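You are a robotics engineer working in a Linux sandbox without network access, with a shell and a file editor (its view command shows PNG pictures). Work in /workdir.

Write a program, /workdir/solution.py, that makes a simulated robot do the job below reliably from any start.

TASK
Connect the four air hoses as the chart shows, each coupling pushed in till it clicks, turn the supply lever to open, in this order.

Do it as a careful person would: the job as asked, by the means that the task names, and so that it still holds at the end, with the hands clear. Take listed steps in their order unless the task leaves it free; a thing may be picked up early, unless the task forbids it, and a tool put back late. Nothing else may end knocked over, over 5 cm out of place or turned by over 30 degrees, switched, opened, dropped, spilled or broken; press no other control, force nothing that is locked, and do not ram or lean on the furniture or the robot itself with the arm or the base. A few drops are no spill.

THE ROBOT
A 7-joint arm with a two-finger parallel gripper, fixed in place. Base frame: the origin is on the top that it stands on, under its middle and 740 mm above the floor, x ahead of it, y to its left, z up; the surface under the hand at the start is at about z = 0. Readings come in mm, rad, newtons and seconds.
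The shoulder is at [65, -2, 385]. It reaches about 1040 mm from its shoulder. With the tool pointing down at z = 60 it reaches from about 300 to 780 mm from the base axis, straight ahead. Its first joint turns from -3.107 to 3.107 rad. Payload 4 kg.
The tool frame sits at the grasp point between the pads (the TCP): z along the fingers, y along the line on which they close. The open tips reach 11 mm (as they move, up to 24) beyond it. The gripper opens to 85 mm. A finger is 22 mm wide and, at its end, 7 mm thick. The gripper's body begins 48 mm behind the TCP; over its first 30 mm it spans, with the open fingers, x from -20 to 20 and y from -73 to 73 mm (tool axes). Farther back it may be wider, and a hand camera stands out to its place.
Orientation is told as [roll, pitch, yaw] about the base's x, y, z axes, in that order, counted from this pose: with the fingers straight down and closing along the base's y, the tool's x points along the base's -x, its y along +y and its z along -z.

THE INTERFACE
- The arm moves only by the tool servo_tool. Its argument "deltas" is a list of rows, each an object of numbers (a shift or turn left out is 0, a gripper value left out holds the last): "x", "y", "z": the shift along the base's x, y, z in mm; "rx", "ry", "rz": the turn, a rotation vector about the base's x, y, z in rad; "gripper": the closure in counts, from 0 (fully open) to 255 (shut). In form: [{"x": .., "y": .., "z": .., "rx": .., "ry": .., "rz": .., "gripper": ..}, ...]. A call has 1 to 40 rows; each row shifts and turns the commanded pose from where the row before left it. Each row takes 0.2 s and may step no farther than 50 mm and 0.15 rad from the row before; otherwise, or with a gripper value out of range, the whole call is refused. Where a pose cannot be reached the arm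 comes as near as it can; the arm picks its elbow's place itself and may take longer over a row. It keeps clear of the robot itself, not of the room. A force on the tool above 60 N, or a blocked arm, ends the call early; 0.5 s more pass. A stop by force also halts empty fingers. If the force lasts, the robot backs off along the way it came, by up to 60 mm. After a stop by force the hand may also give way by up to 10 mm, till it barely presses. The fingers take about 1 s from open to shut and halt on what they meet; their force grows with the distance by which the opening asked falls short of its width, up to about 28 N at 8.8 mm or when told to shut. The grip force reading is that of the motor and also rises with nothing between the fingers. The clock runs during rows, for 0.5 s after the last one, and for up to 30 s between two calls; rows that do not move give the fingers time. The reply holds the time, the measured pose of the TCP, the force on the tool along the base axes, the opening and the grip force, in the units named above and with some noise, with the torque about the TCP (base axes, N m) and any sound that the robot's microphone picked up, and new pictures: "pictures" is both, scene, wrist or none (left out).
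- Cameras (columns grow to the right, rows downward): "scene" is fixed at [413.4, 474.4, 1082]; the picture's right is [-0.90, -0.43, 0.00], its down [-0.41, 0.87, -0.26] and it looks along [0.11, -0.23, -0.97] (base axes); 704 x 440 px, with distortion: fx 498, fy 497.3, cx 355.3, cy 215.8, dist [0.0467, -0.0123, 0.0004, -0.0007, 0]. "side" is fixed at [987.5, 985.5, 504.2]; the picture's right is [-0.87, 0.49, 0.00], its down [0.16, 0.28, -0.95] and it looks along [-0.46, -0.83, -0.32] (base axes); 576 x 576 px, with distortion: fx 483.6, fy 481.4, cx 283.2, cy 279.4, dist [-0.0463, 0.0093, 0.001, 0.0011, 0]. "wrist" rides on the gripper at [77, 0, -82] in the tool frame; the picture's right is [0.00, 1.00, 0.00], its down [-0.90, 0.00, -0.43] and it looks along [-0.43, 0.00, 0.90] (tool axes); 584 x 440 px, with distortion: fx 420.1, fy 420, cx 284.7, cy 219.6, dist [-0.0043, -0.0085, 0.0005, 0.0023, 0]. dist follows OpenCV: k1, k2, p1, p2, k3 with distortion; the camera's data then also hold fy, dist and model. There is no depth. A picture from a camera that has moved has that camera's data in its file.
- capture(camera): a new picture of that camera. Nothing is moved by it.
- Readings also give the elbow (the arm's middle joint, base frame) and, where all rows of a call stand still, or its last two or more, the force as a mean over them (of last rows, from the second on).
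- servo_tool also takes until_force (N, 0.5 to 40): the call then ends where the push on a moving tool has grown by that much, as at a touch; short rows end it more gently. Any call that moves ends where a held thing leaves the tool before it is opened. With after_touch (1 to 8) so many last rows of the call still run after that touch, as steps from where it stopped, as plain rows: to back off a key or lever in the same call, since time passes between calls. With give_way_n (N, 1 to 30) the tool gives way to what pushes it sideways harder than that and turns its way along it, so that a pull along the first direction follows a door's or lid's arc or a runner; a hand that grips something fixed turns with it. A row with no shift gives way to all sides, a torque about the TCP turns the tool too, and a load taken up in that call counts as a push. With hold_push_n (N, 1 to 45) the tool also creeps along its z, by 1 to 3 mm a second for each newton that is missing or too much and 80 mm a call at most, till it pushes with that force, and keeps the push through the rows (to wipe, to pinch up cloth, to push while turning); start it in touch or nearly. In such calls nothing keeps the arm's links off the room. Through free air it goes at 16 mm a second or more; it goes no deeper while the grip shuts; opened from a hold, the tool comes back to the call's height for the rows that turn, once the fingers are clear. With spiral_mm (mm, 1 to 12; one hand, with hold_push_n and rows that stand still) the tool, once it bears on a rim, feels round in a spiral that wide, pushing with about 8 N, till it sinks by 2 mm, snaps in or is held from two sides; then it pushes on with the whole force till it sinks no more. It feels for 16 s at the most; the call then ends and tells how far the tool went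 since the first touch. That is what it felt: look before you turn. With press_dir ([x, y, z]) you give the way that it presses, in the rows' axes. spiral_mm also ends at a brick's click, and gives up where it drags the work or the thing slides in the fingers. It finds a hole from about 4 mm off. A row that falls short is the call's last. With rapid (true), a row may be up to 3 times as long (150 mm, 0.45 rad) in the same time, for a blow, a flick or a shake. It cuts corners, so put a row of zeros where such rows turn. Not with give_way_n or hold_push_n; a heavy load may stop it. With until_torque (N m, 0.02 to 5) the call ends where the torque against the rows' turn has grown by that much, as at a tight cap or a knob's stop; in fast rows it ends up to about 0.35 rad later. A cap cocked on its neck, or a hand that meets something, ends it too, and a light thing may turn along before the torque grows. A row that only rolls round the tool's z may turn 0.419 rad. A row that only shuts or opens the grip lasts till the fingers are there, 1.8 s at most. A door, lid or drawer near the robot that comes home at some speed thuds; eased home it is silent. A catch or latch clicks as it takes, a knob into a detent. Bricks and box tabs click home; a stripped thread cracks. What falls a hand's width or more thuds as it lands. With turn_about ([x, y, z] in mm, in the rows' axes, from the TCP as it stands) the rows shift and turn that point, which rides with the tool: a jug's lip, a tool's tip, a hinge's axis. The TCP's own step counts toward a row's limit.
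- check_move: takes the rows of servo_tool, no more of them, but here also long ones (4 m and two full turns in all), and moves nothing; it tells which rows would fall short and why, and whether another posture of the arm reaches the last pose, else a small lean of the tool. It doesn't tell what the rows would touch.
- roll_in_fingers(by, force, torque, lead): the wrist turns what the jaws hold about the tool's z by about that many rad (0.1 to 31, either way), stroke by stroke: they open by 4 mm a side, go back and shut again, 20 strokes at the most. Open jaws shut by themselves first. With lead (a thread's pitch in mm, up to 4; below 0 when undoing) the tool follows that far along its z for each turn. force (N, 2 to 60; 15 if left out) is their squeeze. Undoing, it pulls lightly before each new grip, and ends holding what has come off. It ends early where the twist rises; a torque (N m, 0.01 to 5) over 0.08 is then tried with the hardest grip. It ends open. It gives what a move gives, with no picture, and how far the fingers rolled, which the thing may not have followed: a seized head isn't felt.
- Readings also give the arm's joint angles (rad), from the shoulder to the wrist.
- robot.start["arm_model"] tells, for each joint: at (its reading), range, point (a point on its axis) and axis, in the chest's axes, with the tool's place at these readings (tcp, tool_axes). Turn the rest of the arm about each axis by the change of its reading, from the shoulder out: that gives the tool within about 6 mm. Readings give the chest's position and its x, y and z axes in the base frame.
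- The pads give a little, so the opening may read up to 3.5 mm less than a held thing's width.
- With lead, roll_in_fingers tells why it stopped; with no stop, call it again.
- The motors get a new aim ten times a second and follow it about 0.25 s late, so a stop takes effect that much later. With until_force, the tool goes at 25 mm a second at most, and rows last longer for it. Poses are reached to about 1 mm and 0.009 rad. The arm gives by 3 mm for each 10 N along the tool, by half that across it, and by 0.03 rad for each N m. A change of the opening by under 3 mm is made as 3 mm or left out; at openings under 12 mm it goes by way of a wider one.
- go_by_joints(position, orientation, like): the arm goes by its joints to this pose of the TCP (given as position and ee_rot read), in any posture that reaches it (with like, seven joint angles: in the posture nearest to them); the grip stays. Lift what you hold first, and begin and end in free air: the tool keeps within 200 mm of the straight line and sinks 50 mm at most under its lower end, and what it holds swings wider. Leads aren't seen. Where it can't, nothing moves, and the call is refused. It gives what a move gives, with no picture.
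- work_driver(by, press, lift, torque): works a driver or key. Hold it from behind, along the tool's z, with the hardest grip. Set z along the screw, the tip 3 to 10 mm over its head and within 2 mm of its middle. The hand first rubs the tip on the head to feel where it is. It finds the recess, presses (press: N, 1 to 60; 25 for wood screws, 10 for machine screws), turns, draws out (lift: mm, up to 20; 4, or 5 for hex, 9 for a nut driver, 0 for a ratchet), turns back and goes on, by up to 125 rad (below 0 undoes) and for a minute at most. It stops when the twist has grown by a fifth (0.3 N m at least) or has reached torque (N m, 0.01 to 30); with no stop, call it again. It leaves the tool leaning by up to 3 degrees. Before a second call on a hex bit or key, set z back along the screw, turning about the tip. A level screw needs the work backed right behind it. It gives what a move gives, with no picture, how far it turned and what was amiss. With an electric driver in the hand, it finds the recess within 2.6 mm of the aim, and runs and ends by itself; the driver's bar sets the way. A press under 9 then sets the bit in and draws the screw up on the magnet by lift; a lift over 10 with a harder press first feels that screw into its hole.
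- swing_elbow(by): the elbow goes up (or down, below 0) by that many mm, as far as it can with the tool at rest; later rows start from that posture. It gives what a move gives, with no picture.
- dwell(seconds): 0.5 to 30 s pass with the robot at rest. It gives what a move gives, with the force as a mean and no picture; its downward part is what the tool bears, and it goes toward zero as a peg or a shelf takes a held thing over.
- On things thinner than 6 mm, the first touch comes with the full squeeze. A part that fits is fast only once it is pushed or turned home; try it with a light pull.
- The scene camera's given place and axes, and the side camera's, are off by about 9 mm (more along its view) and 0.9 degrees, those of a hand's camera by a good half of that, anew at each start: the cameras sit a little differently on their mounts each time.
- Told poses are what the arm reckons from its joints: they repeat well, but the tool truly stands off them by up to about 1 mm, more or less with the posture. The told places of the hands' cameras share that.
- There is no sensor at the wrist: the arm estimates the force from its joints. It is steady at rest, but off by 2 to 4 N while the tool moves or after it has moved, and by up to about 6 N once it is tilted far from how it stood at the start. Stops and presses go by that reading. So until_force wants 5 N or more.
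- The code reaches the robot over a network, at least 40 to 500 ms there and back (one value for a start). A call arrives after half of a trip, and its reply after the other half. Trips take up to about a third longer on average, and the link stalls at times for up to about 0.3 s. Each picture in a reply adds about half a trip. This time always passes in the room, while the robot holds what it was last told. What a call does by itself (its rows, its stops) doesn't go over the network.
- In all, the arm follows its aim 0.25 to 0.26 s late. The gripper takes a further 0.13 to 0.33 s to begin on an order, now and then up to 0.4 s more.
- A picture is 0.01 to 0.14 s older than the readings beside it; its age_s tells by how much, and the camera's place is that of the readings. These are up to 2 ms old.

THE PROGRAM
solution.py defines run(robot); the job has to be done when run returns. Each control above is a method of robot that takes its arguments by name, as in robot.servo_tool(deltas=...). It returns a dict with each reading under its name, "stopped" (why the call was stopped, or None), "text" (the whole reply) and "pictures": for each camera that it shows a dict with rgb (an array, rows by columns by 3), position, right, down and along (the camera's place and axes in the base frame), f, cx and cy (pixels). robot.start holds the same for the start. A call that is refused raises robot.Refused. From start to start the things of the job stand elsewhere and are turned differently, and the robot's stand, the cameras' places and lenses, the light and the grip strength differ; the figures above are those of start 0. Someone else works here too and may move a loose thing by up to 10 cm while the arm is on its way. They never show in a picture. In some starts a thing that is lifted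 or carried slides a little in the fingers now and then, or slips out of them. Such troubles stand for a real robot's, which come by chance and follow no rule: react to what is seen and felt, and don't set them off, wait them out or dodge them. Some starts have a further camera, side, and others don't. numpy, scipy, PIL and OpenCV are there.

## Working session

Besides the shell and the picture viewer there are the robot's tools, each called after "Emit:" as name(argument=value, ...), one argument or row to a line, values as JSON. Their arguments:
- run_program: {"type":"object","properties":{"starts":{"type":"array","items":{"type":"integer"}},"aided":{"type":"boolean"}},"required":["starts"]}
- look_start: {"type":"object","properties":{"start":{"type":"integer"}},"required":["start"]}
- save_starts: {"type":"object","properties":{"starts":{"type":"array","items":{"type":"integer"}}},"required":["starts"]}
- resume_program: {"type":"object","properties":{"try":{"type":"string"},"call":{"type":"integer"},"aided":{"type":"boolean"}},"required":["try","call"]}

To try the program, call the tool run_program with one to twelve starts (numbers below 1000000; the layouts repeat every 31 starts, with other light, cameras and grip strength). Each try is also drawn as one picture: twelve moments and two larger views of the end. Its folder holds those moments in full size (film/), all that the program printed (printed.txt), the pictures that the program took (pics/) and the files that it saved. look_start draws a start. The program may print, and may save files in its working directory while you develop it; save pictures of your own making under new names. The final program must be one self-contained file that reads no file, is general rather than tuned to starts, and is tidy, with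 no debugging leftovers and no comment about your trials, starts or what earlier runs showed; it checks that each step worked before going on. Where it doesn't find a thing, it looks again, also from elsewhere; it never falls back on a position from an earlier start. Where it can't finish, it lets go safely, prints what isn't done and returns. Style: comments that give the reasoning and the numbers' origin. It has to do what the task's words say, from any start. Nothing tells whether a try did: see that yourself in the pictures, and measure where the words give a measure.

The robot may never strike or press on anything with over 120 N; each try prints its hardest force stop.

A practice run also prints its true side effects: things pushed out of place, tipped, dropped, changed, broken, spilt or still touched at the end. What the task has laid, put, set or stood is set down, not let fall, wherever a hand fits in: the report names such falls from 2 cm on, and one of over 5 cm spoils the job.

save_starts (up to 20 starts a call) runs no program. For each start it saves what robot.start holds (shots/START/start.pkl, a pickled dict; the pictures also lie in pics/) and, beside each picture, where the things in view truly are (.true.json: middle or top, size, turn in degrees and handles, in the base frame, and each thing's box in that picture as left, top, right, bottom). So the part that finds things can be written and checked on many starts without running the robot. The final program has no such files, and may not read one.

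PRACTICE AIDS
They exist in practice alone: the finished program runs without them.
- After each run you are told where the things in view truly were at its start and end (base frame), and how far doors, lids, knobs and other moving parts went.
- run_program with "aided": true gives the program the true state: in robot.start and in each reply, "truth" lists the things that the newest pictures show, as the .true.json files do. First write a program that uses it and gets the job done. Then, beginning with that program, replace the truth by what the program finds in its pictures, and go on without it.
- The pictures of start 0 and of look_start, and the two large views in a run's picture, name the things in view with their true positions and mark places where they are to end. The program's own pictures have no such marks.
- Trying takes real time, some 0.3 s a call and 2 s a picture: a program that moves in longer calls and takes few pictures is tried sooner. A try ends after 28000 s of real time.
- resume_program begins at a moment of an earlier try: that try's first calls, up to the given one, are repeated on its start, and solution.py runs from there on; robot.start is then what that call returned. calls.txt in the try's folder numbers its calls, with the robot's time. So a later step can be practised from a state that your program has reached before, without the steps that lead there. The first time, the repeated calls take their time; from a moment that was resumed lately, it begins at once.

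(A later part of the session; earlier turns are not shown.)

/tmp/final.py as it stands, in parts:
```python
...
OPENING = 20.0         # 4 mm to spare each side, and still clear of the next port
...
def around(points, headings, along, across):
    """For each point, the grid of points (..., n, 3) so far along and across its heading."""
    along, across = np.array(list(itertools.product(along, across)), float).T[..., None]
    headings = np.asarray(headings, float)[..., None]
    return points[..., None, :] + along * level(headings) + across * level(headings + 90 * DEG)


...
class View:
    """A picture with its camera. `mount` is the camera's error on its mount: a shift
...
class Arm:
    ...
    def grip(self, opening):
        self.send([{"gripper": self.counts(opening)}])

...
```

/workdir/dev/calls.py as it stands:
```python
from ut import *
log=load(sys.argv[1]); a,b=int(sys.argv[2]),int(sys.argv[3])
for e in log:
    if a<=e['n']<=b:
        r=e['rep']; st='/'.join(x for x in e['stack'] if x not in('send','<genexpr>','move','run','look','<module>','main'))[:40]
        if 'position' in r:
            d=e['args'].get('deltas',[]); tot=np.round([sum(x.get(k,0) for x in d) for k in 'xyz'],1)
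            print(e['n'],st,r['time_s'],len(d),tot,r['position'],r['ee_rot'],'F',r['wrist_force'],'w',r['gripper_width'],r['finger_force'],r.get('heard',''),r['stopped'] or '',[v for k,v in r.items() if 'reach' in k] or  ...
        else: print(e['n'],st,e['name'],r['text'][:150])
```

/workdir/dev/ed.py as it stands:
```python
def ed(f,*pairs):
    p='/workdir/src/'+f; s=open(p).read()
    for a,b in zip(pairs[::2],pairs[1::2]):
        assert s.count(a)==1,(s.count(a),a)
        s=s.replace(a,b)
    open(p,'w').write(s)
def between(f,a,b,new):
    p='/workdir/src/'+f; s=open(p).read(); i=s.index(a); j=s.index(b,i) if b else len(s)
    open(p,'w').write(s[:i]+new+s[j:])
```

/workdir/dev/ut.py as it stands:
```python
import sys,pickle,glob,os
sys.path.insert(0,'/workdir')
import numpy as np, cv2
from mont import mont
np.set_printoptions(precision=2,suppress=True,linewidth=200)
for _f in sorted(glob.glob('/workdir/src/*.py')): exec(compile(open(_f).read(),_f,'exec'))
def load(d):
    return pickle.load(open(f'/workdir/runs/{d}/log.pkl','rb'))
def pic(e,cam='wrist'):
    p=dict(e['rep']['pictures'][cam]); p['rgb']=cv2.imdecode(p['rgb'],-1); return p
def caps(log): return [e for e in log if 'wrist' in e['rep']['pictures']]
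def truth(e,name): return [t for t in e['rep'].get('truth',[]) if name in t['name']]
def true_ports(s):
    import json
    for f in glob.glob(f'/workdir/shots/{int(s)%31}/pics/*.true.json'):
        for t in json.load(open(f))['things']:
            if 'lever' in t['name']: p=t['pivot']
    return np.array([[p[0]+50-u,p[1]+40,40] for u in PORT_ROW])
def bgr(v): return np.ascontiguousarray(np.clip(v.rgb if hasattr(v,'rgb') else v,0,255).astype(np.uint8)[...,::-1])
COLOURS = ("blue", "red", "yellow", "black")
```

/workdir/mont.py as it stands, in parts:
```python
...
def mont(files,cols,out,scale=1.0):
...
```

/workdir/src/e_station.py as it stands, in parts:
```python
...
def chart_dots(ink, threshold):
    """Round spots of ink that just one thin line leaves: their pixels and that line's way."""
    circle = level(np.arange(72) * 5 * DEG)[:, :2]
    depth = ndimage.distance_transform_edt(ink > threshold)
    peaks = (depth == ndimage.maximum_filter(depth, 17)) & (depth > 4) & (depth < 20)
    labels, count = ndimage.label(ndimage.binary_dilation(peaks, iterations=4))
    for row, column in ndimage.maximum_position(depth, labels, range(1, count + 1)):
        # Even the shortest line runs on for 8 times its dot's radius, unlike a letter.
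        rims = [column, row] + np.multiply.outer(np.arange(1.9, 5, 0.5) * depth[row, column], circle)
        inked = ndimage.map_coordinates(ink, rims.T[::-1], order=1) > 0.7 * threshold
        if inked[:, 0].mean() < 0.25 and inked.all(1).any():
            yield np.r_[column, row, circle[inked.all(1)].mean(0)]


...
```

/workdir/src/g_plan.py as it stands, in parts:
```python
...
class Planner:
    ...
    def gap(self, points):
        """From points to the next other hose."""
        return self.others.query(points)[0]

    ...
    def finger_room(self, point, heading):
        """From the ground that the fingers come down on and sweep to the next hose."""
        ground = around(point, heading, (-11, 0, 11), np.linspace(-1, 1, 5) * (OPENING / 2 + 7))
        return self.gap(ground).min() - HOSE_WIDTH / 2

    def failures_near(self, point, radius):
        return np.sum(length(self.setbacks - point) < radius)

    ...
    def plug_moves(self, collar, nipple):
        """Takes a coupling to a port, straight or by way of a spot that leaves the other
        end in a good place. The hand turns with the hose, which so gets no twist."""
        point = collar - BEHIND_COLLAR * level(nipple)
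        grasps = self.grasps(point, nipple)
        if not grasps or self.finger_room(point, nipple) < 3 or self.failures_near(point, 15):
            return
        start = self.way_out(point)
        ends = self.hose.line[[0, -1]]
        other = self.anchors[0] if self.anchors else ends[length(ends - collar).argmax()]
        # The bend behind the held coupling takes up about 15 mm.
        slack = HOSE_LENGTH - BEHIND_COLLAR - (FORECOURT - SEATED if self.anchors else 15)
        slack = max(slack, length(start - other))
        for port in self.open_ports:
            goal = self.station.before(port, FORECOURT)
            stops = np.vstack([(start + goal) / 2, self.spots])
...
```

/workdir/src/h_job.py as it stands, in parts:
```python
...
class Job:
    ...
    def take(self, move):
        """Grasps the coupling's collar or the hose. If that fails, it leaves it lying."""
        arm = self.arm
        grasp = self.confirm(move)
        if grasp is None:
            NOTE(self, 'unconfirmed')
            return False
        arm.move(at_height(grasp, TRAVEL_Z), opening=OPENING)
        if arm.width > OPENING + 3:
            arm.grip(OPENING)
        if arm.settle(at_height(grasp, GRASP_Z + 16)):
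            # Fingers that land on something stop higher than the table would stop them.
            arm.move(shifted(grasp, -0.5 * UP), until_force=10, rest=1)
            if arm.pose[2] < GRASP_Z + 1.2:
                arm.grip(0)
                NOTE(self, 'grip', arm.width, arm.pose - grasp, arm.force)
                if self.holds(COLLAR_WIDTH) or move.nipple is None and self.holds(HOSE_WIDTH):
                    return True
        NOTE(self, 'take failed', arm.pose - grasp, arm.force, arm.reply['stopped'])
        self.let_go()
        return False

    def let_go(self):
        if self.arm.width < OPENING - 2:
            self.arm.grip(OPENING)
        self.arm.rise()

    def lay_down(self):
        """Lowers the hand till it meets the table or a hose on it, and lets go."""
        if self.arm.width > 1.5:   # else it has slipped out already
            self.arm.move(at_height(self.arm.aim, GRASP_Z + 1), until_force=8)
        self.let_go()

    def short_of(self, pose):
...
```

Emit:
run_program(
  starts=[1002,1012,1013,1014,1015,1016,1017,1018,1019,1020,1021,1022],
)

```text
start 1002: the program ran to its end; ended at 724 s after 503 calls; force stops 0; side effects: none; picture: runs/030_start1002/film.png
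truly, at the start (base frame, mm): blue air hose middle [522.0, 230.0, 3.0]; blue hose coupling middle [726.0, 288.0, 7.0], turned -74.0 degrees; blue hose coupling middle [317.0, 172.0, 7.0], turned -69.0 degrees; black air hose middle [739.0, 151.0, 3.0]; black hose coupling middle [941.0, 86.0, 7.0], turned -107.0 degrees; black hose coupling middle [537.0, 217.0, 7.0], turned -106.0 degrees; red air hose middle [554.0, 357.0, 3.0]; red hose coupling middle [765.0, 376.0, 7.0], turned -85.0 degrees; red hose coupling middle [342.0, 341.0, 7.0], turned -85.0 degrees; yellow air hose middle [595.0, 163.0, 4.0]; yellow hose coupling middle [808.0, 166.0, 7.0], turned -89.0 degrees; yellow hose coupling middle [384.0, 182.0, 8.0], turned 73.0 degrees; supply lever middle [571.0, 70.0, 108.0], turned to 0.0 degrees (shut 0.0, open 90.0)
truly, at the end (base frame, mm): blue air hose middle [722.0, 225.0, 25.0]; blue hose coupling middle [657.0, 119.0, 40.0], turned -180.0 degrees; blue hose coupling middle [780.0, 119.0, 40.0], turned -180.0 degrees; black air hose middle [696.0, 214.0, 21.0]; black hose coupling middle [820.0, 119.0, 40.0], turned -179.0 degrees; black hose coupling middle [581.0, 119.0, 40.0], turned 1.0 degrees; red air hose middle [518.0, 222.0, 23.0]; red hose coupling middle [420.0, 119.0, 40.0], turned -180.0 degrees; red hose coupling middle [619.0, 119.0, 40.0], turned 0.0 degrees; yellow air hose middle [446.0, 221.0, 21.0]; yellow hose coupling middle [543.0, 119.0, 40.0], turned -180.0 degrees; yellow hose coupling middle [380.0, 119.0, 40.0], turned -180.0 degrees; supply lever middle [550.0, 91.0, 108.0], turned to 90.0 degrees (shut 0.0, open 90.0)
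truly, parts that move: supply lever turns from 0 (shut) to 90 (open) degrees: 0 at the start, 0 to 90 on the way, 90 at the end
All four hoses are connected as the chart shows, and the supply is open.
real 1027 cpu 26

start 1012: the program ran to its end; ended at 1024 s after 523 calls; force stops 0; side effects: none; picture: runs/030_start1012/film.png
truly, at the start (base frame, mm): blue air hose middle [587.0, 209.0, 3.0]; blue hose coupling middle [799.0, 187.0, 7.0], turned -96.0 degrees; blue hose coupling middle [376.0, 232.0, 7.0], turned -95.0 degrees; black air hose middle [531.0, 187.0, 6.0]; black hose coupling middle [731.0, 150.0, 7.0], turned -88.0 degrees; black hose coupling middle [373.0, 312.0, 7.0], turned -148.0 degrees; red air hose middle [625.0, 314.0, 3.0]; red hose coupling middle [832.0, 265.0, 7.0], turned -104.0 degrees; red hose coupling middle [419.0, 367.0, 7.0], turned -104.0 degrees; yellow air hose middle [432.0, 151.0, 4.0]; yellow hose coupling middle [639.0, 133.0, 7.0], turned 75.0 degrees; yellow hose coupling middle [224.0, 117.0, 7.0], turned -78.0 degrees; supply lever middle [521.0, 20.0, 108.0], turned to 0.0 degrees (shut 0.0, open 90.0)
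truly, at the end (base frame, mm): blue air hose middle [671.0, 176.0, 25.0]; blue hose coupling middle [607.0, 69.0, 40.0], turned 2.0 degrees; blue hose coupling middle [730.0, 69.0, 40.0], turned 180.0 degrees; black air hose middle [647.0, 165.0, 34.0]; black hose coupling middle [531.0, 69.0, 40.0], turned -180.0 degrees; black hose coupling middle [770.0, 69.0, 40.0], turned -179.0 degrees; red air hose middle [471.0, 171.0, 27.0]; red hose coupling middle [370.0, 69.0, 40.0], turned 1.0 degrees; red hose coupling middle [569.0, 69.0, 40.0], turned -179.0 degrees; yellow air hose middle [408.0, 176.0, 21.0]; yellow hose coupling middle [493.0, 70.0, 40.0], turned -178.0 degrees; yellow hose coupling middle [330.0, 70.0, 40.0], turned 0.0 degrees; supply lever middle [500.0, 41.0, 108.0], turned to 90.0 degrees (shut 0.0, open 90.0)
truly, parts that move: supply lever turns from 0 (shut) to 90 (open) degrees: 0 at the start, 0 to 90 on the way, 90 at the end
All four hoses are connected as the chart shows, and the supply is open.
real 1317 cpu 30

start 1013: the program ran to its end; ended at 640 s after 408 calls; force stops 0; side effects: none; picture: runs/030_start1013/film.png
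truly, at the start (base frame, mm): blue air hose middle [593.0, 140.0, 3.0]; blue hose coupling middle [804.0, 118.0, 7.0], turned -96.0 degrees; blue hose coupling middle [382.0, 165.0, 7.0], turned -96.0 degrees; black air hose middle [541.0, 71.0, 5.0]; black hose coupling middle [750.0, 77.0, 7.0], turned -99.0 degrees; black hose coupling middle [336.0, 20.0, 7.0], turned -74.0 degrees; red air hose middle [385.0, 231.0, 3.0]; red hose coupling middle [596.0, 257.0, 7.0], turned -83.0 degrees; red hose coupling middle [174.0, 208.0, 7.0], turned -83.0 degrees; yellow air hose middle [409.0, 82.0, 3.0]; yellow hose coupling middle [612.0, 19.0, 7.0], turned -108.0 degrees; yellow hose coupling middle [203.0, 134.0, 7.0], turned -105.0 degrees; supply lever middle [471.0, -30.0, 108.0], turned to 0.0 degrees (shut 0.0, open 90.0)
truly, at the end (base frame, mm): blue air hose middle [624.0, 126.0, 26.0]; blue hose coupling middle [557.0, 19.0, 40.0], turned 0.0 degrees; blue hose coupling middle [680.0, 19.0, 40.0], turned 178.0 degrees; black air hose middle [599.0, 116.0, 22.0]; black hose coupling middle [720.0, 19.0, 40.0], turned -180.0 degrees; black hose coupling middle [481.0, 19.0, 40.0], turned -179.0 degrees; red air hose middle [419.0, 122.0, 24.0]; red hose coupling middle [519.0, 19.0, 40.0], turned -180.0 degrees; red hose coupling middle [320.0, 19.0, 40.0], turned -1.0 degrees; yellow air hose middle [361.0, 125.0, 22.0]; yellow hose coupling middle [443.0, 19.0, 40.0], turned 0.0 degrees; yellow hose coupling middle [280.0, 20.0, 40.0], turned -1.0 degrees; supply lever middle [450.0, -9.0, 108.0], turned to 90.0 degrees (shut 0.0, open 90.0)
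truly, parts that move: supply lever turns from 0 (shut) to 90 (open) degrees: 0 at the start, 0 to 90 on the way, 90 at the end
All four hoses are connected as the chart shows, and the supply is open.
real 779 cpu 19

start 1014: the program ran to its end; ended at 610 s after 424 calls; force stops 0; side effects: none; picture: runs/030_start1014/film.png
truly, at the start (base frame, mm): blue air hose middle [544.0, 43.0, 5.0]; blue hose coupling middle [750.0, 93.0, 7.0], turned -81.0 degrees; blue hose coupling middle [335.0, 5.0, 7.0], turned -85.0 degrees; black air hose middle [494.0, 53.0, 3.0]; black hose coupling middle [701.0, 13.0, 7.0], turned -99.0 degrees; black hose coupling middle [284.0, 62.0, 7.0], turned -84.0 degrees; red air hose middle [344.0, 203.0, 3.0]; red hose coupling middle [549.0, 262.0, 7.0], turned -75.0 degrees; red hose coupling middle [139.0, 149.0, 7.0], turned -75.0 degrees; yellow air hose middle [359.0, 90.0, 3.0]; yellow hose coupling middle [571.0, 100.0, 7.0], turned -91.0 degrees; yellow hose coupling middle [148.0, 68.0, 7.0], turned -86.0 degrees; supply lever middle [421.0, -80.0, 108.0], turned to 0.0 degrees (shut 0.0, open 90.0)
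truly, at the end (base frame, mm): blue air hose middle [575.0, 78.0, 23.0]; blue hose coupling middle [630.0, -31.0, 40.0], turned 180.0 degrees; blue hose coupling middle [507.0, -31.0, 40.0], turned 179.0 degrees; black air hose middle [549.0, 65.0, 21.0]; black hose coupling middle [670.0, -31.0, 40.0], turned 180.0 degrees; black hose coupling middle [431.0, -31.0, 40.0], turned 0.0 degrees; red air hose middle [368.0, 72.0, 25.0]; red hose coupling middle [469.0, -31.0, 40.0], turned -180.0 degrees; red hose coupling middle [270.0, -31.0, 40.0], turned 0.0 degrees; yellow air hose middle [313.0, 76.0, 21.0]; yellow hose coupling middle [393.0, -31.0, 40.0], turned -180.0 degrees; yellow hose coupling middle [230.0, -30.0, 40.0], turned 0.0 degrees; supply lever middle [400.0, -59.0, 108.0], turned to 90.0 degrees (shut 0.0, open 90.0); piping chart middle [813.0, -187.0, 133.0], turned -172.0 degrees
truly, parts that move: supply lever turns from 0 (shut) to 90 (open) degrees: 0 at the start, 0 to 90 on the way, 90 at the end
All four hoses are connected as the chart shows, and the supply is open.
real 798 cpu 24

start 1015: the program ran to its end; ended at 618 s after 402 calls; force stops 0; side effects: none; picture: runs/030_start1015/film.png
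truly, at the start (base frame, mm): blue air hose middle [650.0, 167.0, 4.0]; blue hose coupling middle [856.0, 111.0, 7.0], turned -105.0 degrees; blue hose coupling middle [444.0, 218.0, 7.0], turned -107.0 degrees; black air hose middle [449.0, 158.0, 3.0]; black hose coupling middle [660.0, 138.0, 7.0], turned -94.0 degrees; black hose coupling middle [237.0, 169.0, 7.0], turned -92.0 degrees; red air hose middle [598.0, 317.0, 3.0]; red hose coupling middle [807.0, 279.0, 7.0], turned -101.0 degrees; red hose coupling middle [390.0, 359.0, 7.0], turned -101.0 degrees; yellow air hose middle [589.0, 211.0, 3.0]; yellow hose coupling middle [802.0, 217.0, 7.0], turned -88.0 degrees; yellow hose coupling middle [377.0, 202.0, 7.0], turned -89.0 degrees; supply lever middle [521.0, 20.0, 108.0], turned to 0.0 degrees (shut 0.0, open 90.0)
truly, at the end (base frame, mm): blue air hose middle [662.0, 175.0, 20.0]; blue hose coupling middle [730.0, 69.0, 40.0], turned -179.0 degrees; blue hose coupling middle [607.0, 69.0, 40.0], turned 1.0 degrees; black air hose middle [650.0, 164.0, 26.0]; black hose coupling middle [531.0, 69.0, 40.0], turned -180.0 degrees; black hose coupling middle [770.0, 69.0, 40.0], turned -1.0 degrees; red air hose middle [467.0, 172.0, 25.0]; red hose coupling middle [569.0, 69.0, 40.0], turned -179.0 degrees; red hose coupling middle [370.0, 69.0, 40.0], turned 0.0 degrees; yellow air hose middle [412.0, 176.0, 21.0]; yellow hose coupling middle [330.0, 69.0, 40.0], turned -1.0 degrees; yellow hose coupling middle [493.0, 69.0, 40.0], turned 0.0 degrees; supply lever middle [500.0, 41.0, 108.0], turned to 90.0 degrees (shut 0.0, open 90.0)
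truly, parts that move: supply lever turns from 0 (shut) to 90 (open) degrees: 0 at the start, 0 to 90 on the way, 90 at the end
All four hoses are connected as the chart shows, and the supply is open.
real 805 cpu 26

start 1016: the program ran to its end; ended at 703 s after 441 calls; force stops 0; side effects: none; picture: runs/030_start1016/film.png
truly, at the start (base frame, mm): blue air hose middle [370.0, 291.0, 3.0]; blue hose coupling middle [581.0, 274.0, 7.0], turned -95.0 degrees; blue hose coupling middle [158.0, 312.0, 7.0], turned -95.0 degrees; black air hose middle [541.0, 190.0, 5.0]; black hose coupling middle [750.0, 225.0, 7.0], turned -82.0 degrees; black hose coupling middle [335.0, 138.0, 7.0], turned -76.0 degrees; red air hose middle [496.0, 337.0, 3.0]; red hose coupling middle [708.0, 357.0, 7.0], turned -85.0 degrees; red hose coupling middle [284.0, 321.0, 7.0], turned -85.0 degrees; yellow air hose middle [394.0, 179.0, 3.0]; yellow hose coupling middle [602.0, 141.0, 7.0], turned -99.0 degrees; yellow hose coupling middle [185.0, 181.0, 7.0], turned -80.0 degrees; supply lever middle [471.0, 70.0, 108.0], turned to 0.0 degrees (shut 0.0, open 90.0)
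truly, at the end (base frame, mm): blue air hose middle [622.0, 226.0, 23.0]; blue hose coupling middle [557.0, 119.0, 40.0], turned 1.0 degrees; blue hose coupling middle [680.0, 119.0, 40.0], turned -178.0 degrees; black air hose middle [599.0, 212.0, 22.0]; black hose coupling middle [481.0, 119.0, 40.0], turned 180.0 degrees; black hose coupling middle [720.0, 119.0, 40.0], turned -178.0 degrees; red air hose middle [417.0, 221.0, 22.0]; red hose coupling middle [519.0, 119.0, 40.0], turned -179.0 degrees; red hose coupling middle [320.0, 119.0, 40.0], turned 0.0 degrees; yellow air hose middle [361.0, 224.0, 23.0]; yellow hose coupling middle [443.0, 119.0, 40.0], turned 1.0 degrees; yellow hose coupling middle [280.0, 119.0, 40.0], turned 180.0 degrees; supply lever middle [450.0, 91.0, 108.0], turned to 90.0 degrees (shut 0.0, open 90.0)
truly, parts that move: supply lever turns from 0 (shut) to 90 (open) degrees: 0 at the start, 0 to 90 on the way, 90 at the end
All four hoses are connected as the chart shows, and the supply is open.
real 882 cpu 21

start 1017: the program ran to its end; ended at 639 s after 416 calls; force stops 0; side effects: none; picture: runs/030_start1017/film.png
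truly, at the start (base frame, mm): blue air hose middle [396.0, 269.0, 3.0]; blue hose coupling middle [605.0, 308.0, 7.0], turned -80.0 degrees; blue hose coupling middle [187.0, 234.0, 7.0], turned -80.0 degrees; black air hose middle [420.0, 171.0, 3.0]; black hose coupling middle [632.0, 172.0, 7.0], turned -89.0 degrees; black hose coupling middle [207.0, 166.0, 7.0], turned -89.0 degrees; red air hose middle [478.0, 353.0, 3.0]; red hose coupling middle [689.0, 322.0, 7.0], turned -99.0 degrees; red hose coupling middle [269.0, 387.0, 7.0], turned -99.0 degrees; yellow air hose middle [583.0, 241.0, 3.0]; yellow hose coupling middle [796.0, 248.0, 7.0], turned -88.0 degrees; yellow hose coupling middle [371.0, 230.0, 7.0], turned -88.0 degrees; supply lever middle [471.0, 70.0, 108.0], turned to 0.0 degrees (shut 0.0, open 90.0)
truly, at the end (base frame, mm): blue air hose middle [622.0, 227.0, 23.0]; blue hose coupling middle [557.0, 120.0, 40.0], turned 1.0 degrees; blue hose coupling middle [680.0, 119.0, 40.0], turned -180.0 degrees; black air hose middle [598.0, 214.0, 20.0]; black hose coupling middle [720.0, 120.0, 40.0], turned -179.0 degrees; black hose coupling middle [481.0, 120.0, 40.0], turned 1.0 degrees; red air hose middle [417.0, 221.0, 22.0]; red hose coupling middle [519.0, 120.0, 40.0], turned -177.0 degrees; red hose coupling middle [320.0, 120.0, 40.0], turned 0.0 degrees; yellow air hose middle [363.0, 226.0, 25.0]; yellow hose coupling middle [280.0, 120.0, 40.0], turned 1.0 degrees; yellow hose coupling middle [443.0, 120.0, 40.0], turned -179.0 degrees; supply lever middle [450.0, 91.0, 108.0], turned to 90.0 degrees (shut 0.0, open 90.0)
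truly, parts that move: supply lever turns from 0 (shut) to 90 (open) degrees: 0 at the start, 0 to 90 on the way, 90 at the end
All four hoses are connected as the chart shows, and the supply is open.
real 803 cpu 24

start 1018: the program ran to its end; ended at 680 s after 408 calls; force stops 0; side effects: none; picture: runs/030_start1018/film.png
truly, at the start (base frame, mm): blue air hose middle [645.0, 175.0, 3.0]; blue hose coupling middle [855.0, 204.0, 7.0], turned -83.0 degrees; blue hose coupling middle [434.0, 150.0, 7.0], turned -83.0 degrees; black air hose middle [537.0, 139.0, 3.0]; black hose coupling middle [749.0, 150.0, 7.0], turned -86.0 degrees; black hose coupling middle [325.0, 123.0, 7.0], turned -86.0 degrees; red air hose middle [588.0, 359.0, 3.0]; red hose coupling middle [797.0, 395.0, 7.0], turned -81.0 degrees; red hose coupling middle [378.0, 327.0, 7.0], turned -81.0 degrees; yellow air hose middle [513.0, 227.0, 3.0]; yellow hose coupling middle [724.0, 248.0, 7.0], turned -84.0 degrees; yellow hose coupling middle [301.0, 201.0, 7.0], turned -84.0 degrees; supply lever middle [521.0, 70.0, 108.0], turned to 0.0 degrees (shut 0.0, open 90.0)
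truly, at the end (base frame, mm): blue air hose middle [673.0, 226.0, 23.0]; blue hose coupling middle [607.0, 119.0, 40.0], turned 0.0 degrees; blue hose coupling middle [730.0, 119.0, 40.0], turned 180.0 degrees; black air hose middle [650.0, 214.0, 21.0]; black hose coupling middle [531.0, 119.0, 40.0], turned -180.0 degrees; black hose coupling middle [770.0, 119.0, 40.0], turned 0.0 degrees; red air hose middle [468.0, 222.0, 25.0]; red hose coupling middle [569.0, 119.0, 40.0], turned 179.0 degrees; red hose coupling middle [370.0, 119.0, 40.0], turned 0.0 degrees; yellow air hose middle [410.0, 226.0, 22.0]; yellow hose coupling middle [493.0, 119.0, 40.0], turned -180.0 degrees; yellow hose coupling middle [330.0, 120.0, 40.0], turned -1.0 degrees; supply lever middle [500.0, 91.0, 108.0], turned to 90.0 degrees (shut 0.0, open 90.0)
truly, parts that move: supply lever turns from 0 (shut) to 90 (open) degrees: 0 at the start, 0 to 90 on the way, 90 at the end
All four hoses are connected as the chart shows, and the supply is open.
real 861 cpu 27

start 1019: the program ran to its end; ended at 685 s after 425 calls; force stops 0; side effects: none; picture: runs/030_start1019/film.png
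truly, at the start (base frame, mm): blue air hose middle [420.0, 332.0, 3.0]; blue hose coupling middle [633.0, 330.0, 7.0], turned -91.0 degrees; blue hose coupling middle [208.0, 338.0, 7.0], turned -91.0 degrees; black air hose middle [411.0, 183.0, 3.0]; black hose coupling middle [621.0, 167.0, 7.0], turned -94.0 degrees; black hose coupling middle [204.0, 158.0, 7.0], turned -71.0 degrees; red air hose middle [582.0, 371.0, 3.0]; red hose coupling middle [794.0, 381.0, 7.0], turned -88.0 degrees; red hose coupling middle [370.0, 364.0, 7.0], turned -88.0 degrees; yellow air hose middle [600.0, 213.0, 5.0]; yellow hose coupling middle [807.0, 261.0, 7.0], turned -77.0 degrees; yellow hose coupling middle [393.0, 168.0, 7.0], turned -86.0 degrees; supply lever middle [471.0, 120.0, 108.0], turned to 0.0 degrees (shut 0.0, open 90.0)
truly, at the end (base frame, mm): blue air hose middle [621.0, 277.0, 26.0]; blue hose coupling middle [557.0, 170.0, 40.0], turned 1.0 degrees; blue hose coupling middle [680.0, 170.0, 40.0], turned -179.0 degrees; black air hose middle [601.0, 258.0, 20.0]; black hose coupling middle [481.0, 170.0, 40.0], turned 180.0 degrees; black hose coupling middle [720.0, 170.0, 40.0], turned 0.0 degrees; red air hose middle [418.0, 272.0, 24.0]; red hose coupling middle [519.0, 170.0, 40.0], turned -180.0 degrees; red hose coupling middle [320.0, 170.0, 40.0], turned 0.0 degrees; yellow air hose middle [366.0, 273.0, 22.0]; yellow hose coupling middle [280.0, 170.0, 40.0], turned -180.0 degrees; yellow hose coupling middle [443.0, 170.0, 40.0], turned 1.0 degrees; supply lever middle [450.0, 141.0, 108.0], turned to 90.0 degrees (shut 0.0, open 90.0)
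truly, parts that move: supply lever turns from 0 (shut) to 90 (open) degrees: 0 at the start, 0 to 90 on the way, 90 at the end
All four hoses are connected as the chart shows, and the supply is open.
real 849 cpu 22

start 1020: the program ran to its end; ended at 692 s after 476 calls; force stops 0; side effects: none; picture: runs/030_start1020/film.png
truly, at the start (base frame, mm): blue air hose middle [395.0, 122.0, 3.0]; blue hose coupling middle [607.0, 124.0, 7.0], turned -90.0 degrees; blue hose coupling middle [182.0, 124.0, 7.0], turned -90.0 degrees; black air hose middle [590.0, 91.0, 3.0]; black hose coupling middle [801.0, 116.0, 7.0], turned -83.0 degrees; black hose coupling middle [380.0, 62.0, 7.0], turned -83.0 degrees; red air hose middle [475.0, 255.0, 3.0]; red hose coupling middle [687.0, 269.0, 7.0], turned -87.0 degrees; red hose coupling middle [263.0, 244.0, 7.0], turned -87.0 degrees; yellow air hose middle [434.0, 193.0, 3.0]; yellow hose coupling middle [646.0, 179.0, 7.0], turned -93.0 degrees; yellow hose coupling middle [222.0, 203.0, 7.0], turned -93.0 degrees; supply lever middle [471.0, 20.0, 108.0], turned to 0.0 degrees (shut 0.0, open 90.0)
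truly, at the end (base frame, mm): blue air hose middle [622.0, 176.0, 25.0]; blue hose coupling middle [557.0, 69.0, 40.0], turned 1.0 degrees; blue hose coupling middle [680.0, 69.0, 40.0], turned 180.0 degrees; black air hose middle [599.0, 163.0, 26.0]; black hose coupling middle [720.0, 69.0, 40.0], turned 0.0 degrees; black hose coupling middle [481.0, 69.0, 40.0], turned -1.0 degrees; red air hose middle [421.0, 174.0, 29.0]; red hose coupling middle [519.0, 70.0, 40.0], turned 176.0 degrees; red hose coupling middle [320.0, 69.0, 40.0], turned 179.0 degrees; yellow air hose middle [360.0, 176.0, 21.0]; yellow hose coupling middle [443.0, 69.0, 40.0], turned 180.0 degrees; yellow hose coupling middle [280.0, 69.0, 40.0], turned 0.0 degrees; supply lever middle [450.0, 41.0, 108.0], turned to 90.0 degrees (shut 0.0, open 90.0)
truly, parts that move: supply lever turns from 0 (shut) to 90 (open) degrees: 0 at the start, 0 to 90 on the way, 90 at the end
All four hoses are connected as the chart shows, and the supply is open.
real 891 cpu 25

start 1021: the program ran to its end; ended at 605 s after 403 calls; force stops 0; side effects: none; picture: runs/030_start1021/film.png
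truly, at the start (base frame, mm): blue air hose middle [380.0, 272.0, 3.0]; blue hose coupling middle [590.0, 249.0, 7.0], turned -92.0 degrees; blue hose coupling middle [171.0, 309.0, 7.0], turned -97.0 degrees; black air hose middle [361.0, 89.0, 4.0]; black hose coupling middle [569.0, 122.0, 7.0], turned -78.0 degrees; black hose coupling middle [150.0, 60.0, 7.0], turned -80.0 degrees; red air hose middle [417.0, 271.0, 6.0]; red hose coupling middle [627.0, 260.0, 7.0], turned -103.0 degrees; red hose coupling middle [214.0, 225.0, 7.0], turned 117.0 degrees; yellow air hose middle [466.0, 105.0, 3.0]; yellow hose coupling middle [678.0, 106.0, 7.0], turned -84.0 degrees; yellow hose coupling middle [254.0, 102.0, 7.0], turned -89.0 degrees; supply lever middle [421.0, 20.0, 108.0], turned to 0.0 degrees (shut 0.0, open 90.0)
truly, at the end (base frame, mm): blue air hose middle [568.0, 178.0, 23.0]; blue hose coupling middle [630.0, 69.0, 40.0], turned -179.0 degrees; blue hose coupling middle [507.0, 69.0, 40.0], turned -1.0 degrees; black air hose middle [551.0, 162.0, 26.0]; black hose coupling middle [431.0, 69.0, 40.0], turned -180.0 degrees; black hose coupling middle [670.0, 69.0, 40.0], turned -180.0 degrees; red air hose middle [373.0, 171.0, 26.0]; red hose coupling middle [270.0, 70.0, 40.0], turned 0.0 degrees; red hose coupling middle [469.0, 69.0, 40.0], turned 180.0 degrees; yellow air hose middle [310.0, 176.0, 21.0]; yellow hose coupling middle [393.0, 70.0, 40.0], turned -179.0 degrees; yellow hose coupling middle [230.0, 70.0, 40.0], turned -1.0 degrees; supply lever middle [400.0, 41.0, 108.0], turned to 90.0 degrees (shut 0.0, open 90.0)
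truly, parts that move: supply lever turns from 0 (shut) to 90 (open) degrees: 0 at the start, 0 to 90 on the way, 90 at the end
All four hoses are connected as the chart shows, and the supply is open.
real 806 cpu 19

start 1022: the program ran to its end; ended at 739 s after 416 calls; force stops 0; side effects: none; picture: runs/030_start1022/film.png
truly, at the start (base frame, mm): blue air hose middle [461.0, 313.0, 3.0]; blue hose coupling middle [671.0, 283.0, 7.0], turned -98.0 degrees; blue hose coupling middle [252.0, 349.0, 7.0], turned -98.0 degrees; black air hose middle [657.0, 153.0, 5.0]; black hose coupling middle [869.0, 144.0, 7.0], turned -89.0 degrees; black hose coupling middle [445.0, 170.0, 7.0], turned -96.0 degrees; red air hose middle [549.0, 349.0, 4.0]; red hose coupling middle [760.0, 379.0, 7.0], turned -84.0 degrees; red hose coupling middle [341.0, 308.0, 7.0], turned -79.0 degrees; yellow air hose middle [642.0, 182.0, 3.0]; yellow hose coupling middle [849.0, 221.0, 7.0], turned -87.0 degrees; yellow hose coupling middle [438.0, 125.0, 7.0], turned -80.0 degrees; supply lever middle [521.0, 70.0, 108.0], turned to 0.0 degrees (shut 0.0, open 90.0)
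truly, at the end (base frame, mm): blue air hose middle [671.0, 227.0, 25.0]; blue hose coupling middle [607.0, 119.0, 40.0], turned 1.0 degrees; blue hose coupling middle [730.0, 119.0, 40.0], turned -180.0 degrees; black air hose middle [651.0, 213.0, 26.0]; black hose coupling middle [531.0, 119.0, 40.0], turned -179.0 degrees; black hose coupling middle [770.0, 119.0, 40.0], turned 180.0 degrees; red air hose middle [471.0, 222.0, 31.0]; red hose coupling middle [370.0, 119.0, 40.0], turned 0.0 degrees; red hose coupling middle [569.0, 119.0, 40.0], turned 179.0 degrees; yellow air hose middle [413.0, 224.0, 24.0]; yellow hose coupling middle [493.0, 119.0, 40.0], turned 0.0 degrees; yellow hose coupling middle [330.0, 120.0, 40.0], turned 180.0 degrees; supply lever middle [500.0, 91.0, 108.0], turned to 90.0 degrees (shut 0.0, open 90.0)
truly, parts that move: supply lever turns from 0 (shut) to 90 (open) degrees: 0 at the start, 0 to 90 on the way, 90 at the end
All four hoses are connected as the chart shows, and the supply is open.
real 912 cpu 25
```

```bash
cd /workdir/dev; python sm.py 030; grep -h check ../runs/0[23]*_start*/notes.txt | awk '{print $5}' | sort -n | uniq -c | tr '\n' ';'
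```

```text
1002 | 41:B~ 65:Y~ 99:K4 141:K~ 169:K0 211:Y5 !miss !miss !miss !miss !miss !miss !miss !miss !miss !carry <thud@278> 283:Y5 314:Y7 344:R6 371:R3 410:B2 445:B1 !miss
1012 | 44:B~ 66:B~ 89:R~ 110:R~ 131:K~ 159:Y5 193:Y~ 214:Y7 !sway 250:R6 277:R3 314:B2 !miss 347:B1 !miss !miss 392:K~ 417:K~ 436:K4 472:K0
1013 | 42:B~ 68:K~ 89:Y~ 114:Y7 150:Y5 183:K0 217:K4 254:B2 289:B1 329:R3 366:R6
1014 | 42:Y~ 70:B~ 96:K4 139:K0 <reach@175> 184:B1 220:B2 254:Y7 285:Y5 316:R3 352:R~ 377:R6
1015 | 42:Y~ 68:K~ 94:B2 130:B~ 151:B1 187:K4 222:K0 260:Y7 289:Y5 325:R6 353:R3
1016 | 42:B~ 66:K~ 88:Y~ 111:Y5 !miss 149:Y7 185:R6 217:R3 252:K4 286:K~ 305:K0 !miss !miss 348:B2 382:B1 !miss
1017 | 42:B~ 66:Y~ 93:K0 130:K4 167:R3 203:R~ 225:R6 260:Y7 !miss 297:Y5 333:B2 367:B1
1018 | 40:B~ 67:Y~ 92:K~ 114:K4 149:K0 185:Y7 218:Y5 251:R6 282:R3 317:B2 !miss 357:B1
1019 | 38:B~ 65:Y~ 95:K~ 126:K4 157:K0 192:Y7 223:Y5 263:R6 294:R3 333:B2 368:B1 !miss
1020 | 42:B~ 68:R~ 91:Y~ 114:K~ !conf 126:K~ 151:Y5 180:Y7 215:K4 !miss 257:K~ 279:K0 317:R6 347:R3 !miss 386:B2 420:B1 !miss
1021 | 45:R~ 68:K~ 95:Y~ 119:Y5 150:Y7 181:R6 209:R3 246:K4 280:K0 320:B1 355:B2
1022 | 41:R~ 66:B~ 88:K~ 110:Y~ 134:Y5 168:Y7 203:K4 231:K0 265:B2 294:B1 !miss 333:R6 !miss 364:R3
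      6 None;      2 25.75;     15 26.25;    161 26.75;    382 27.25;     51 27.75;      4 28.25;      1 29.75;      2 31.25;      2 31.75;      2 32.25;      3 32.75;      3 33.25;
```

```bash
cd /workdir/dev; awk '$1>=211 && $1<=314' ../runs/030_start1002/notes.txt | cut -c1-110; python calls.py 030_start1002 218 228; python calls.py 030_start1002 272 280; python - <<'E'
from t6 import *
log=load('030_start1002'); ns=[e['n'] for e in log if e['name']=='capture' and 'insert' in e['stack']]
c=[e['n'] for e in log if e['name']=='capture' and 'confirm' in e['stack'] and e['n']>211]
ims=[bgr(View(pic(log[n-1]),np.zeros(6))) for n in (c[0],ns[0],ns[8])]
ims+=[cv2.resize(cv2.imread(f'/workdir/runs/030_start1002/plan{n}.png')[:,200:900],(584,440)) for n in (211,283,314)]
mont(ims,3,'/workdir/v/a.png',1)
E
```

```text
211 331.3 PLAN [('blu', None, 1208), ('red', 3, 1255), ('yel', 5, 328)] -> ('yellow', 5)
215 339.5 confirm [130.7 -11.7   0. ] -26.17 0.17 214.29
215 339.5 confirm [ 1.2 -0.1  0. ] 0.09 0.0 204.05
220 347.2 grip 11.3 [-0.6  0.2 -0.7 -0.   0.   0. ] [-0.5  0.8  0. ]
230 364.0 miss 13.3 []
235 368.3 miss 13.29 []
240 372.6 miss 13.39 []
245 377.0 miss 13.19 []
250 381.3 miss 13.3 []
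255 385.6 miss 13.19 []
260 390.1 miss 13.1 []
265 394.4 miss 13.19 []
270 398.8 miss 13.19 []
274 404.7 carry failed 11.3 None
283 417.0 PLAN [('blu', 1, 404), ('red', 6, 1211), ('yel', 5, 327)] -> ('yellow', 5)
285 420.0 confirm [-0.  -0.2  0. ] 0.7 0.0 284.63
290 427.2 grip 11.5 [-0.4 -0.1 -0.3 -0.   0.   0. ] [-0.1 -0.8  0.1]
299 443.0 push [ 0.1  7.6 -0.3] [ 0.1  7.9 -2.8] 11.5 None
300 444.2 push [-0.1  6.9  0.1] [-0.3 11.2 -2.5] 11.5 None
301 445.5 push [-0.2  5.9  0.5] [-0.4 15.4 -2.5] 11.5 None
302 446.7 push [-0.   0.9  0.4] [ 0.1 14.8 -0.4] 11.5 snap
314 462.6 PLAN [('blu', 1, 404), ('red', 6, 311), ('yel', 7, 5)] -> ('yellow', 7)
218 settle/take/carry_out/connect_hoses 344.3 1 [0.6 0.8 1.3] [102.8, 499.7, 40.8] [-0.002, 0.0, -0.627] F [0.3, -0.9, -0.5] w 21.6 0.0    
219 take/carry_out/connect_hoses 345.8 2 [  0.    0.  -16.5] [102.8, 500.6, 24.1] [-0.002, 0.0, -0.627] F [-0.6, 0.5, -0.1] w 21.6 0.1    
220 grip/take/carry_out/connect_hoses 347.2 1 [0 0 0] [102.9, 500.7, 24.3] [0.0, 0.0, -0.627] F [-0.5, 0.8, 0.0] w 11.3 36.4    
221 plug/carry_out/connect_hoses 349.8 10 [ -9.4 -37.2  49.5] [94.5, 462.7, 73.9] [0.002, 0.001, -1.373] F [0.2, -0.3, 0.2] w 11.3 36.8    
222 plug/carry_out/connect_hoses 352.4 10 [ -9.1 -41.4   0. ] [84.5, 422.5, 74.1] [0.002, -0.002, -2.25] F [-0.7, -0.2, -1.3] w 11.3 36.9    
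223 tuck_elbow/plug/carry_out/connect_hoses 353.6 0 [0 0 0] [84.7, 422.6, 74.3] [0.002, -0.002, -2.25] F [-1.3, 0.0, -0.4] w 11.3 37.6   ['row 1'] 
224 plug/carry_out/connect_hoses 356.2 10 [ 88.  -64.8   0. ] [173.6, 358.0, 74.2] [0.003, 0.0, -2.251] F [-0.6, 0.9, -0.6] w 11.3 36.9    
225 plug/carry_out/connect_hoses 358.9 10 [ 215.9 -102.9    0. ] [389.0, 255.1, 73.7] [0.005, -0.002, -1.513] F [-1.1, 0.1, -1.6] w 11.3 36.7    
226 plug/carry_out/connect_hoses 360.8 6 [154.2 -73.5   0. ] [543.3, 181.9, 74.5] [0.0, -0.002, -1.573] F [-0.7, 0.4, -1.3] w 11.3 36.5    
227 settle/insert/plug/carry_out 361.8 2 [ -0.  -13.5 -16. ] [542.1, 168.5, 58.3] [0.0, 0.0, -1.573] F [0.1, -0.4, -0.3] w 11.3 36.6    
228 settle/insert/plug/carry_out 362.6 1 [ 1.1 -1.2 -0.3] [544.1, 167.7, 57.3] [0.0, 0.0, -1.573] F [0.2, -0.8, -0.8] w 11.3 36.6    
272 plug/carry_out/connect_hoses 400.9 2 [ 0. 22.  8.] [542.8, 189.3, 58.5] [0.002, 0.0, -1.574] F [-0.2, -0.5, -1.7] w 11.3 36.7    
273 plug/carry_out/connect_hoses 403.7 11 [-257.1  114.    15.5] [286.2, 303.8, 74.6] [0.002, 0.0, -1.69] F [-0.1, 0.2, 0.4] w 11.3 36.8    
274 plug/carry_out/connect_hoses 404.7 2 [-51.4  24.5   0. ] [234.9, 327.4, 74.0] [-0.001, 0.0, -1.873] F [0.0, 0.1, 0.3] w 11.3 37.0    
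275 lay_down/plug/carry_out/connect_hoses 407.2 2 [  0.   0. -48.] [234.7, 328.1, 26.7] [-0.003, 0.002, -1.871] F [0.5, 0.9, -0.9] w 11.3 36.2    
276 grip/let_go/lay_down/plug/carry_out 408.4 1 [0 0 0] [234.5, 327.9, 26.2] [-0.003, 0.0, -1.871] F [0.0, 1.1, -0.8] w 20.7 0.1    
277 rise/let_go/lay_down/plug 409.6 3 [  0.   0. 129.] [234.5, 327.1, 155.6] [-0.002, 0.004, -1.872] F [0.4, 0.4, -1.6] w 20.7 0.0    
278 look_at/survey/next_move/connect_hoses 411.8 8 [205.6 -32.4 257.9] [440.8, 295.3, 412.7] [0.0, 0.189, -1.574] F [-0.6, 0.1, -0.5] w 85.1 0.1 thud   
279 look_at/survey/next_move/connect_hoses capture taken
280 look_at/survey/next_move/connect_hoses 414.3 8 [227.4 -31.5   0. ] [668.2, 264.5, 412.2] [0.0, 0.189, -1.574] F [-0.1, 0.9, 0.0] w 85.1 0.1    
```

View /workdir/v/a.png

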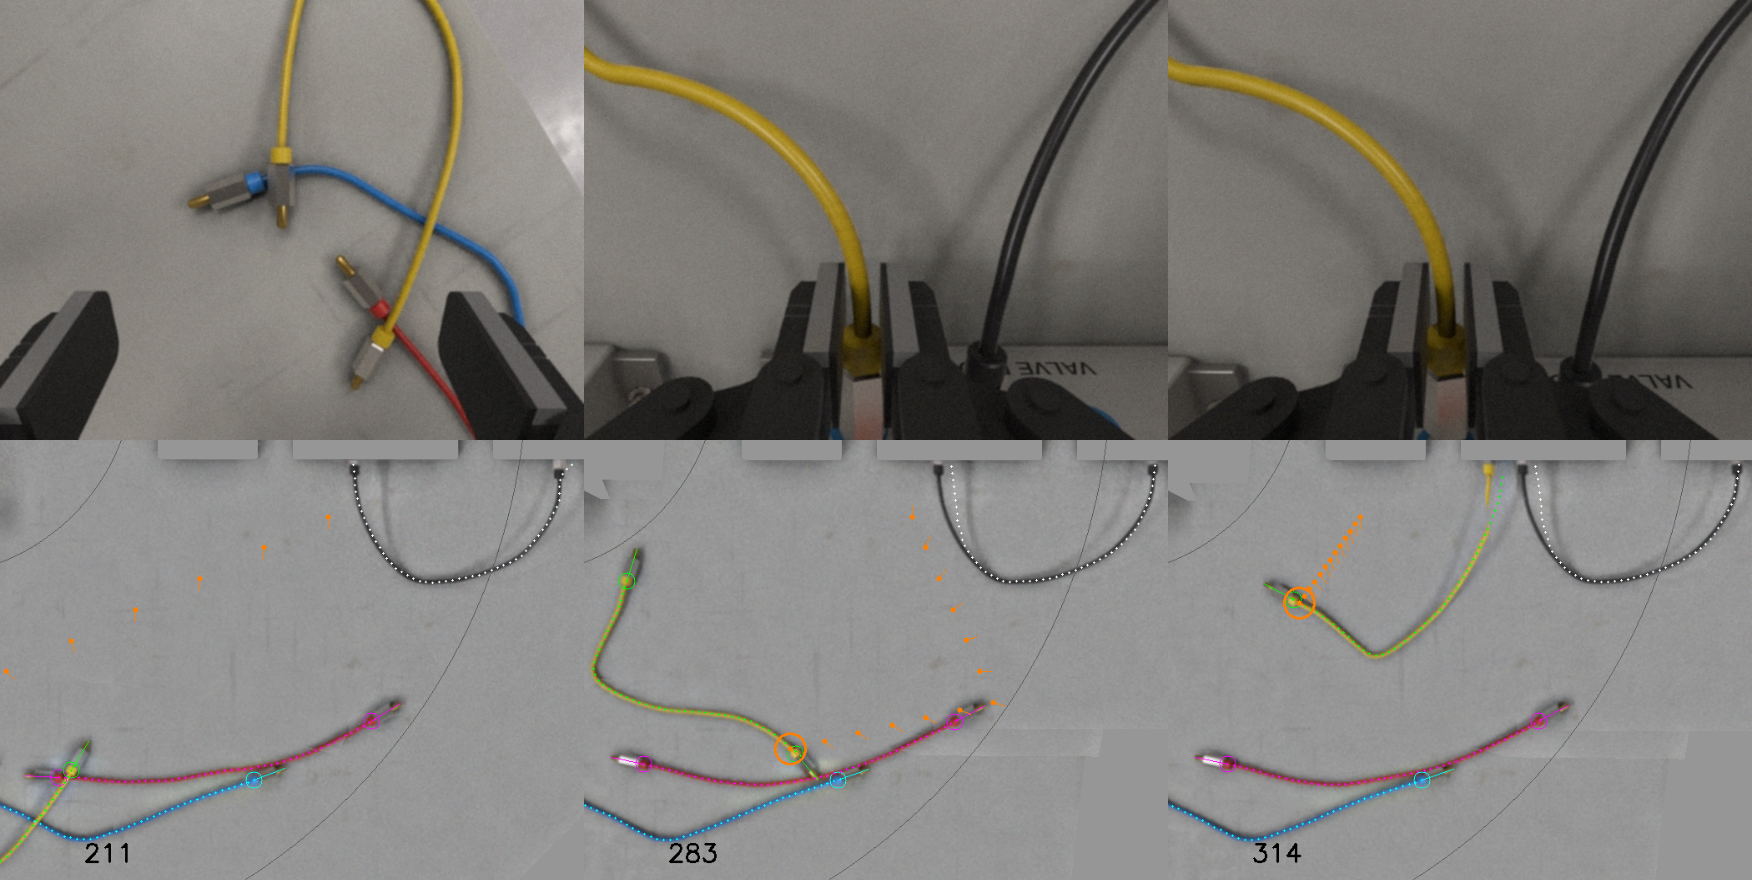

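```bash
cd /workdir/dev; python - <<'E'
from ed import *
if 'perched' not in open('/workdir/src/g_plan.py').read():
  ed('g_plan.py','''        if not grasps or self.finger_room(point, nipple) < 3 or self.failures_near(point, 15):
            return
''','''        # A hexagon that rests on another hose would be held too high to meet the hole.
        perched = self.gap(around(collar, nipple, range(4, 28, 4), [0])).min() < 5
        if (not grasps or perched or self.finger_room(point, nipple) < 3
                or self.failures_near(point, 15)):
            return
''')
  ed('h_job.py','''        self.let_go()
        return False

    def let_go(self):
        if self.arm.width < OPENING - 2:
            self.arm.grip(OPENING)
''','''        self.let_go(OPENING)
        return False

    def let_go(self, opening):
        if self.arm.width < OPENING - 2:
            self.arm.grip(opening)
''','''until_force=8)
        self.let_go()
''','''until_force=8)
        self.let_go(42)   # wider than a coupling is long, which else may wedge crosswise
''')
  ed('e_station.py','''        rims = [column, row] + np.multiply.outer(np.arange(1.9, 5, 0.5) * depth[row, column], circle)
''','''        radii = np.arange(1.9, 5, 0.5) * depth[row, column]
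        rims = [column, row] + np.multiply.outer(radii, circle)
''')
E
python calls.py 030_start1014 170 178 j | cut -c1-260; awk '$1>=114 && $1<=130' ../runs/030_start1020/notes.txt | cut -c1-130;  awk '$1>=116 && $1<=145' ../runs/028_start28/notes.txt | cut -c1-130; python calls.py 028_start55 239 244 j | cut -c1-260
```

```text
170 look_at/look_down/survey/next_move 252.8 8 [-180.8   34.4  -33.3] [68.3, 343.4, 366.6] [-0.004, 0.279, -2.62] F [2.1, -0.4, 1.8] w 85.2 0.0    [0.803, 0.176, -1.105, 1.948, 0.485, 1.105, -1.595]
171 tuck_elbow/look_at/look_down/survey/next 253.7 0 [0 0 0] [68.6, 343.6, 367.0] [-0.005, 0.278, -2.62] F [1.6, -0.4, 1.7] w 85.2 0.1   ['row 1'] [0.798, 0.173, -1.107, 1.948, 0.48, 1.101, -1.588]
172 look_at/look_down/survey/next_move 255.4 5 [-90.4  17.2 -16.6] [-21.9, 360.8, 349.2] [-0.002, 0.279, -3.138] F [0.7, 0.6, 0.8] w 85.2 0.0    [1.415, 0.393, -0.808, 1.738, 0.52, 1.339, -2.381]
173 look_at/look_down/survey/next_move/conne capture taken
174 tuck_elbow/look_at/look_down/survey/next 256.4 0 [0 0 0] [-21.9, 360.8, 349.1] [-0.002, 0.279, 3.138] F [0.9, 1.2, 1.8] w 85.2 0.1   ['row 1'] [1.415, 0.393, -0.806, 1.737, 0.52, 1.34, -2.386]
175 look_at/look_down/survey/next_move 258.6 8 [ 69.6 -38.2   0. ] [25.6, 299.3, 349.5] [-0.002, 0.281, -2.525] F [-0.2, 0.6, 2.3] w 85.2 0.0   ["row 5 (row 5: the arm would meet the robot's body; short by 9.0 mm and 0.07 rad)"] [0.616, 0.269, -1.567, 2.075, 0
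176 look_at/look_down/survey/next_move/conne capture taken
177 tuck_elbow/look_at/look_down/survey/next 259.6 0 [0 0 0] [25.3, 299.5, 349.5] [-0.002, 0.279, -2.527] F [-0.2, 0.6, 2.3] w 85.2 0.0   ['row 1'] [0.621, 0.271, -1.564, 2.073, 0.611, 1.143, -1.852]
178 look_at/look_down/survey/next_move 262.6 8 [285.7  -5.7   0.2] [310.1, 294.2, 349.3] [0.005, 0.281, -2.004] F [-0.5, -0.6, 1.4] w 85.2 0.0    [-0.175, 0.958, -1.941, 1.995, 1.077, 1.415, -0.826]
114 184.6 PLAN [('blu', None, 2481), ('red', None, 1594), ('yel', None, 617), ('bla', None, 314)] -> ('black', None)
117 190.7 confirm [ 0.3 -3.5  0. ] 0.0 0.0 0.56
117 190.7 unconfirmed
126 201.7 PLAN [('blu', None, 2480), ('red', None, 1594), ('yel', None, 617), ('bla', None, 426)] -> ('black', None)
129 207.8 confirm [ 0.1 -2.   0. ] 0.0 0.0 7.92
116 191.6 PLAN [('blu', None, 2419), ('red', None, 1534), ('yel', None, 1521), ('bla', None, 321)] -> ('black', None)
119 198.2 confirm [ 0.2 -2.5  0. ] 0.0 0.0 2.0
119 198.2 unconfirmed
128 210.6 PLAN [('blu', None, 2419), ('red', None, 1534), ('yel', None, 1520), ('bla', None, 523)] -> ('black', None)
131 217.1 confirm [ 0.4 -4.   0. ] -3.0 0.0 1.73
131 217.1 unconfirmed
138 226.8 PLAN [('blu', None, 2419), ('red', None, 1534), ('yel', None, 1521), ('bla', None, 1025)] -> ('black', None)
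141 234.2 confirm [ 0.1 -2.   0. ] 0.0 0.0 3.29
239 look_at/look_down/survey/next_move/conne capture taken
240 tuck_elbow/look_at/look_down/confirm/tak 421.2 0 [0 0 0] [-110.3, 366.9, 350.2] [-0.002, 0.285, -2.878] F [0.6, 1.8, 1.1] w 84.8 0.0   ['row 1'] [2.721, 0.398, 0.73, 1.682, 0.021, 1.21, -1.77]
241 look_at/look_down/confirm/take 425.3 8 [ 354.7  -20.4 -101.3] [167.8, 350.3, 270.5] [0.005, 0.279, -2.894] F [-0.8, 0.5, 0.8] w 85.1 0.0   ["row 7 (row 7: the arm would meet the robot's body; short by 33.0 mm and 0.0 rad)"] [2.489, 0.656, 1.499, 2.124, -0.
242 look_at/look_down/confirm/take/carry_out capture taken
243 tuck_elbow/look_at/survey/next_move/conn 426.8 0 [0 0 0] [167.7, 350.3, 270.4] [0.005, 0.281, -2.893] F [-0.9, 0.5, 1.1] w 84.8 0.1   ['row 1'] [2.491, 0.656, 1.499, 2.124, -0.614, 0.841, -0.44]
244 look_at/survey/next_move/connect_hoses 431.0 8 [137.  -44.9 113.9] [305.2, 305.5, 384.1] [-0.005, 0.215, -1.84] F [0.2, 0.8, -0.2] w 84.8 0.0    [1.946, 0.667, 1.871, 1.883, -0.846, 1.463, 1.37]
```

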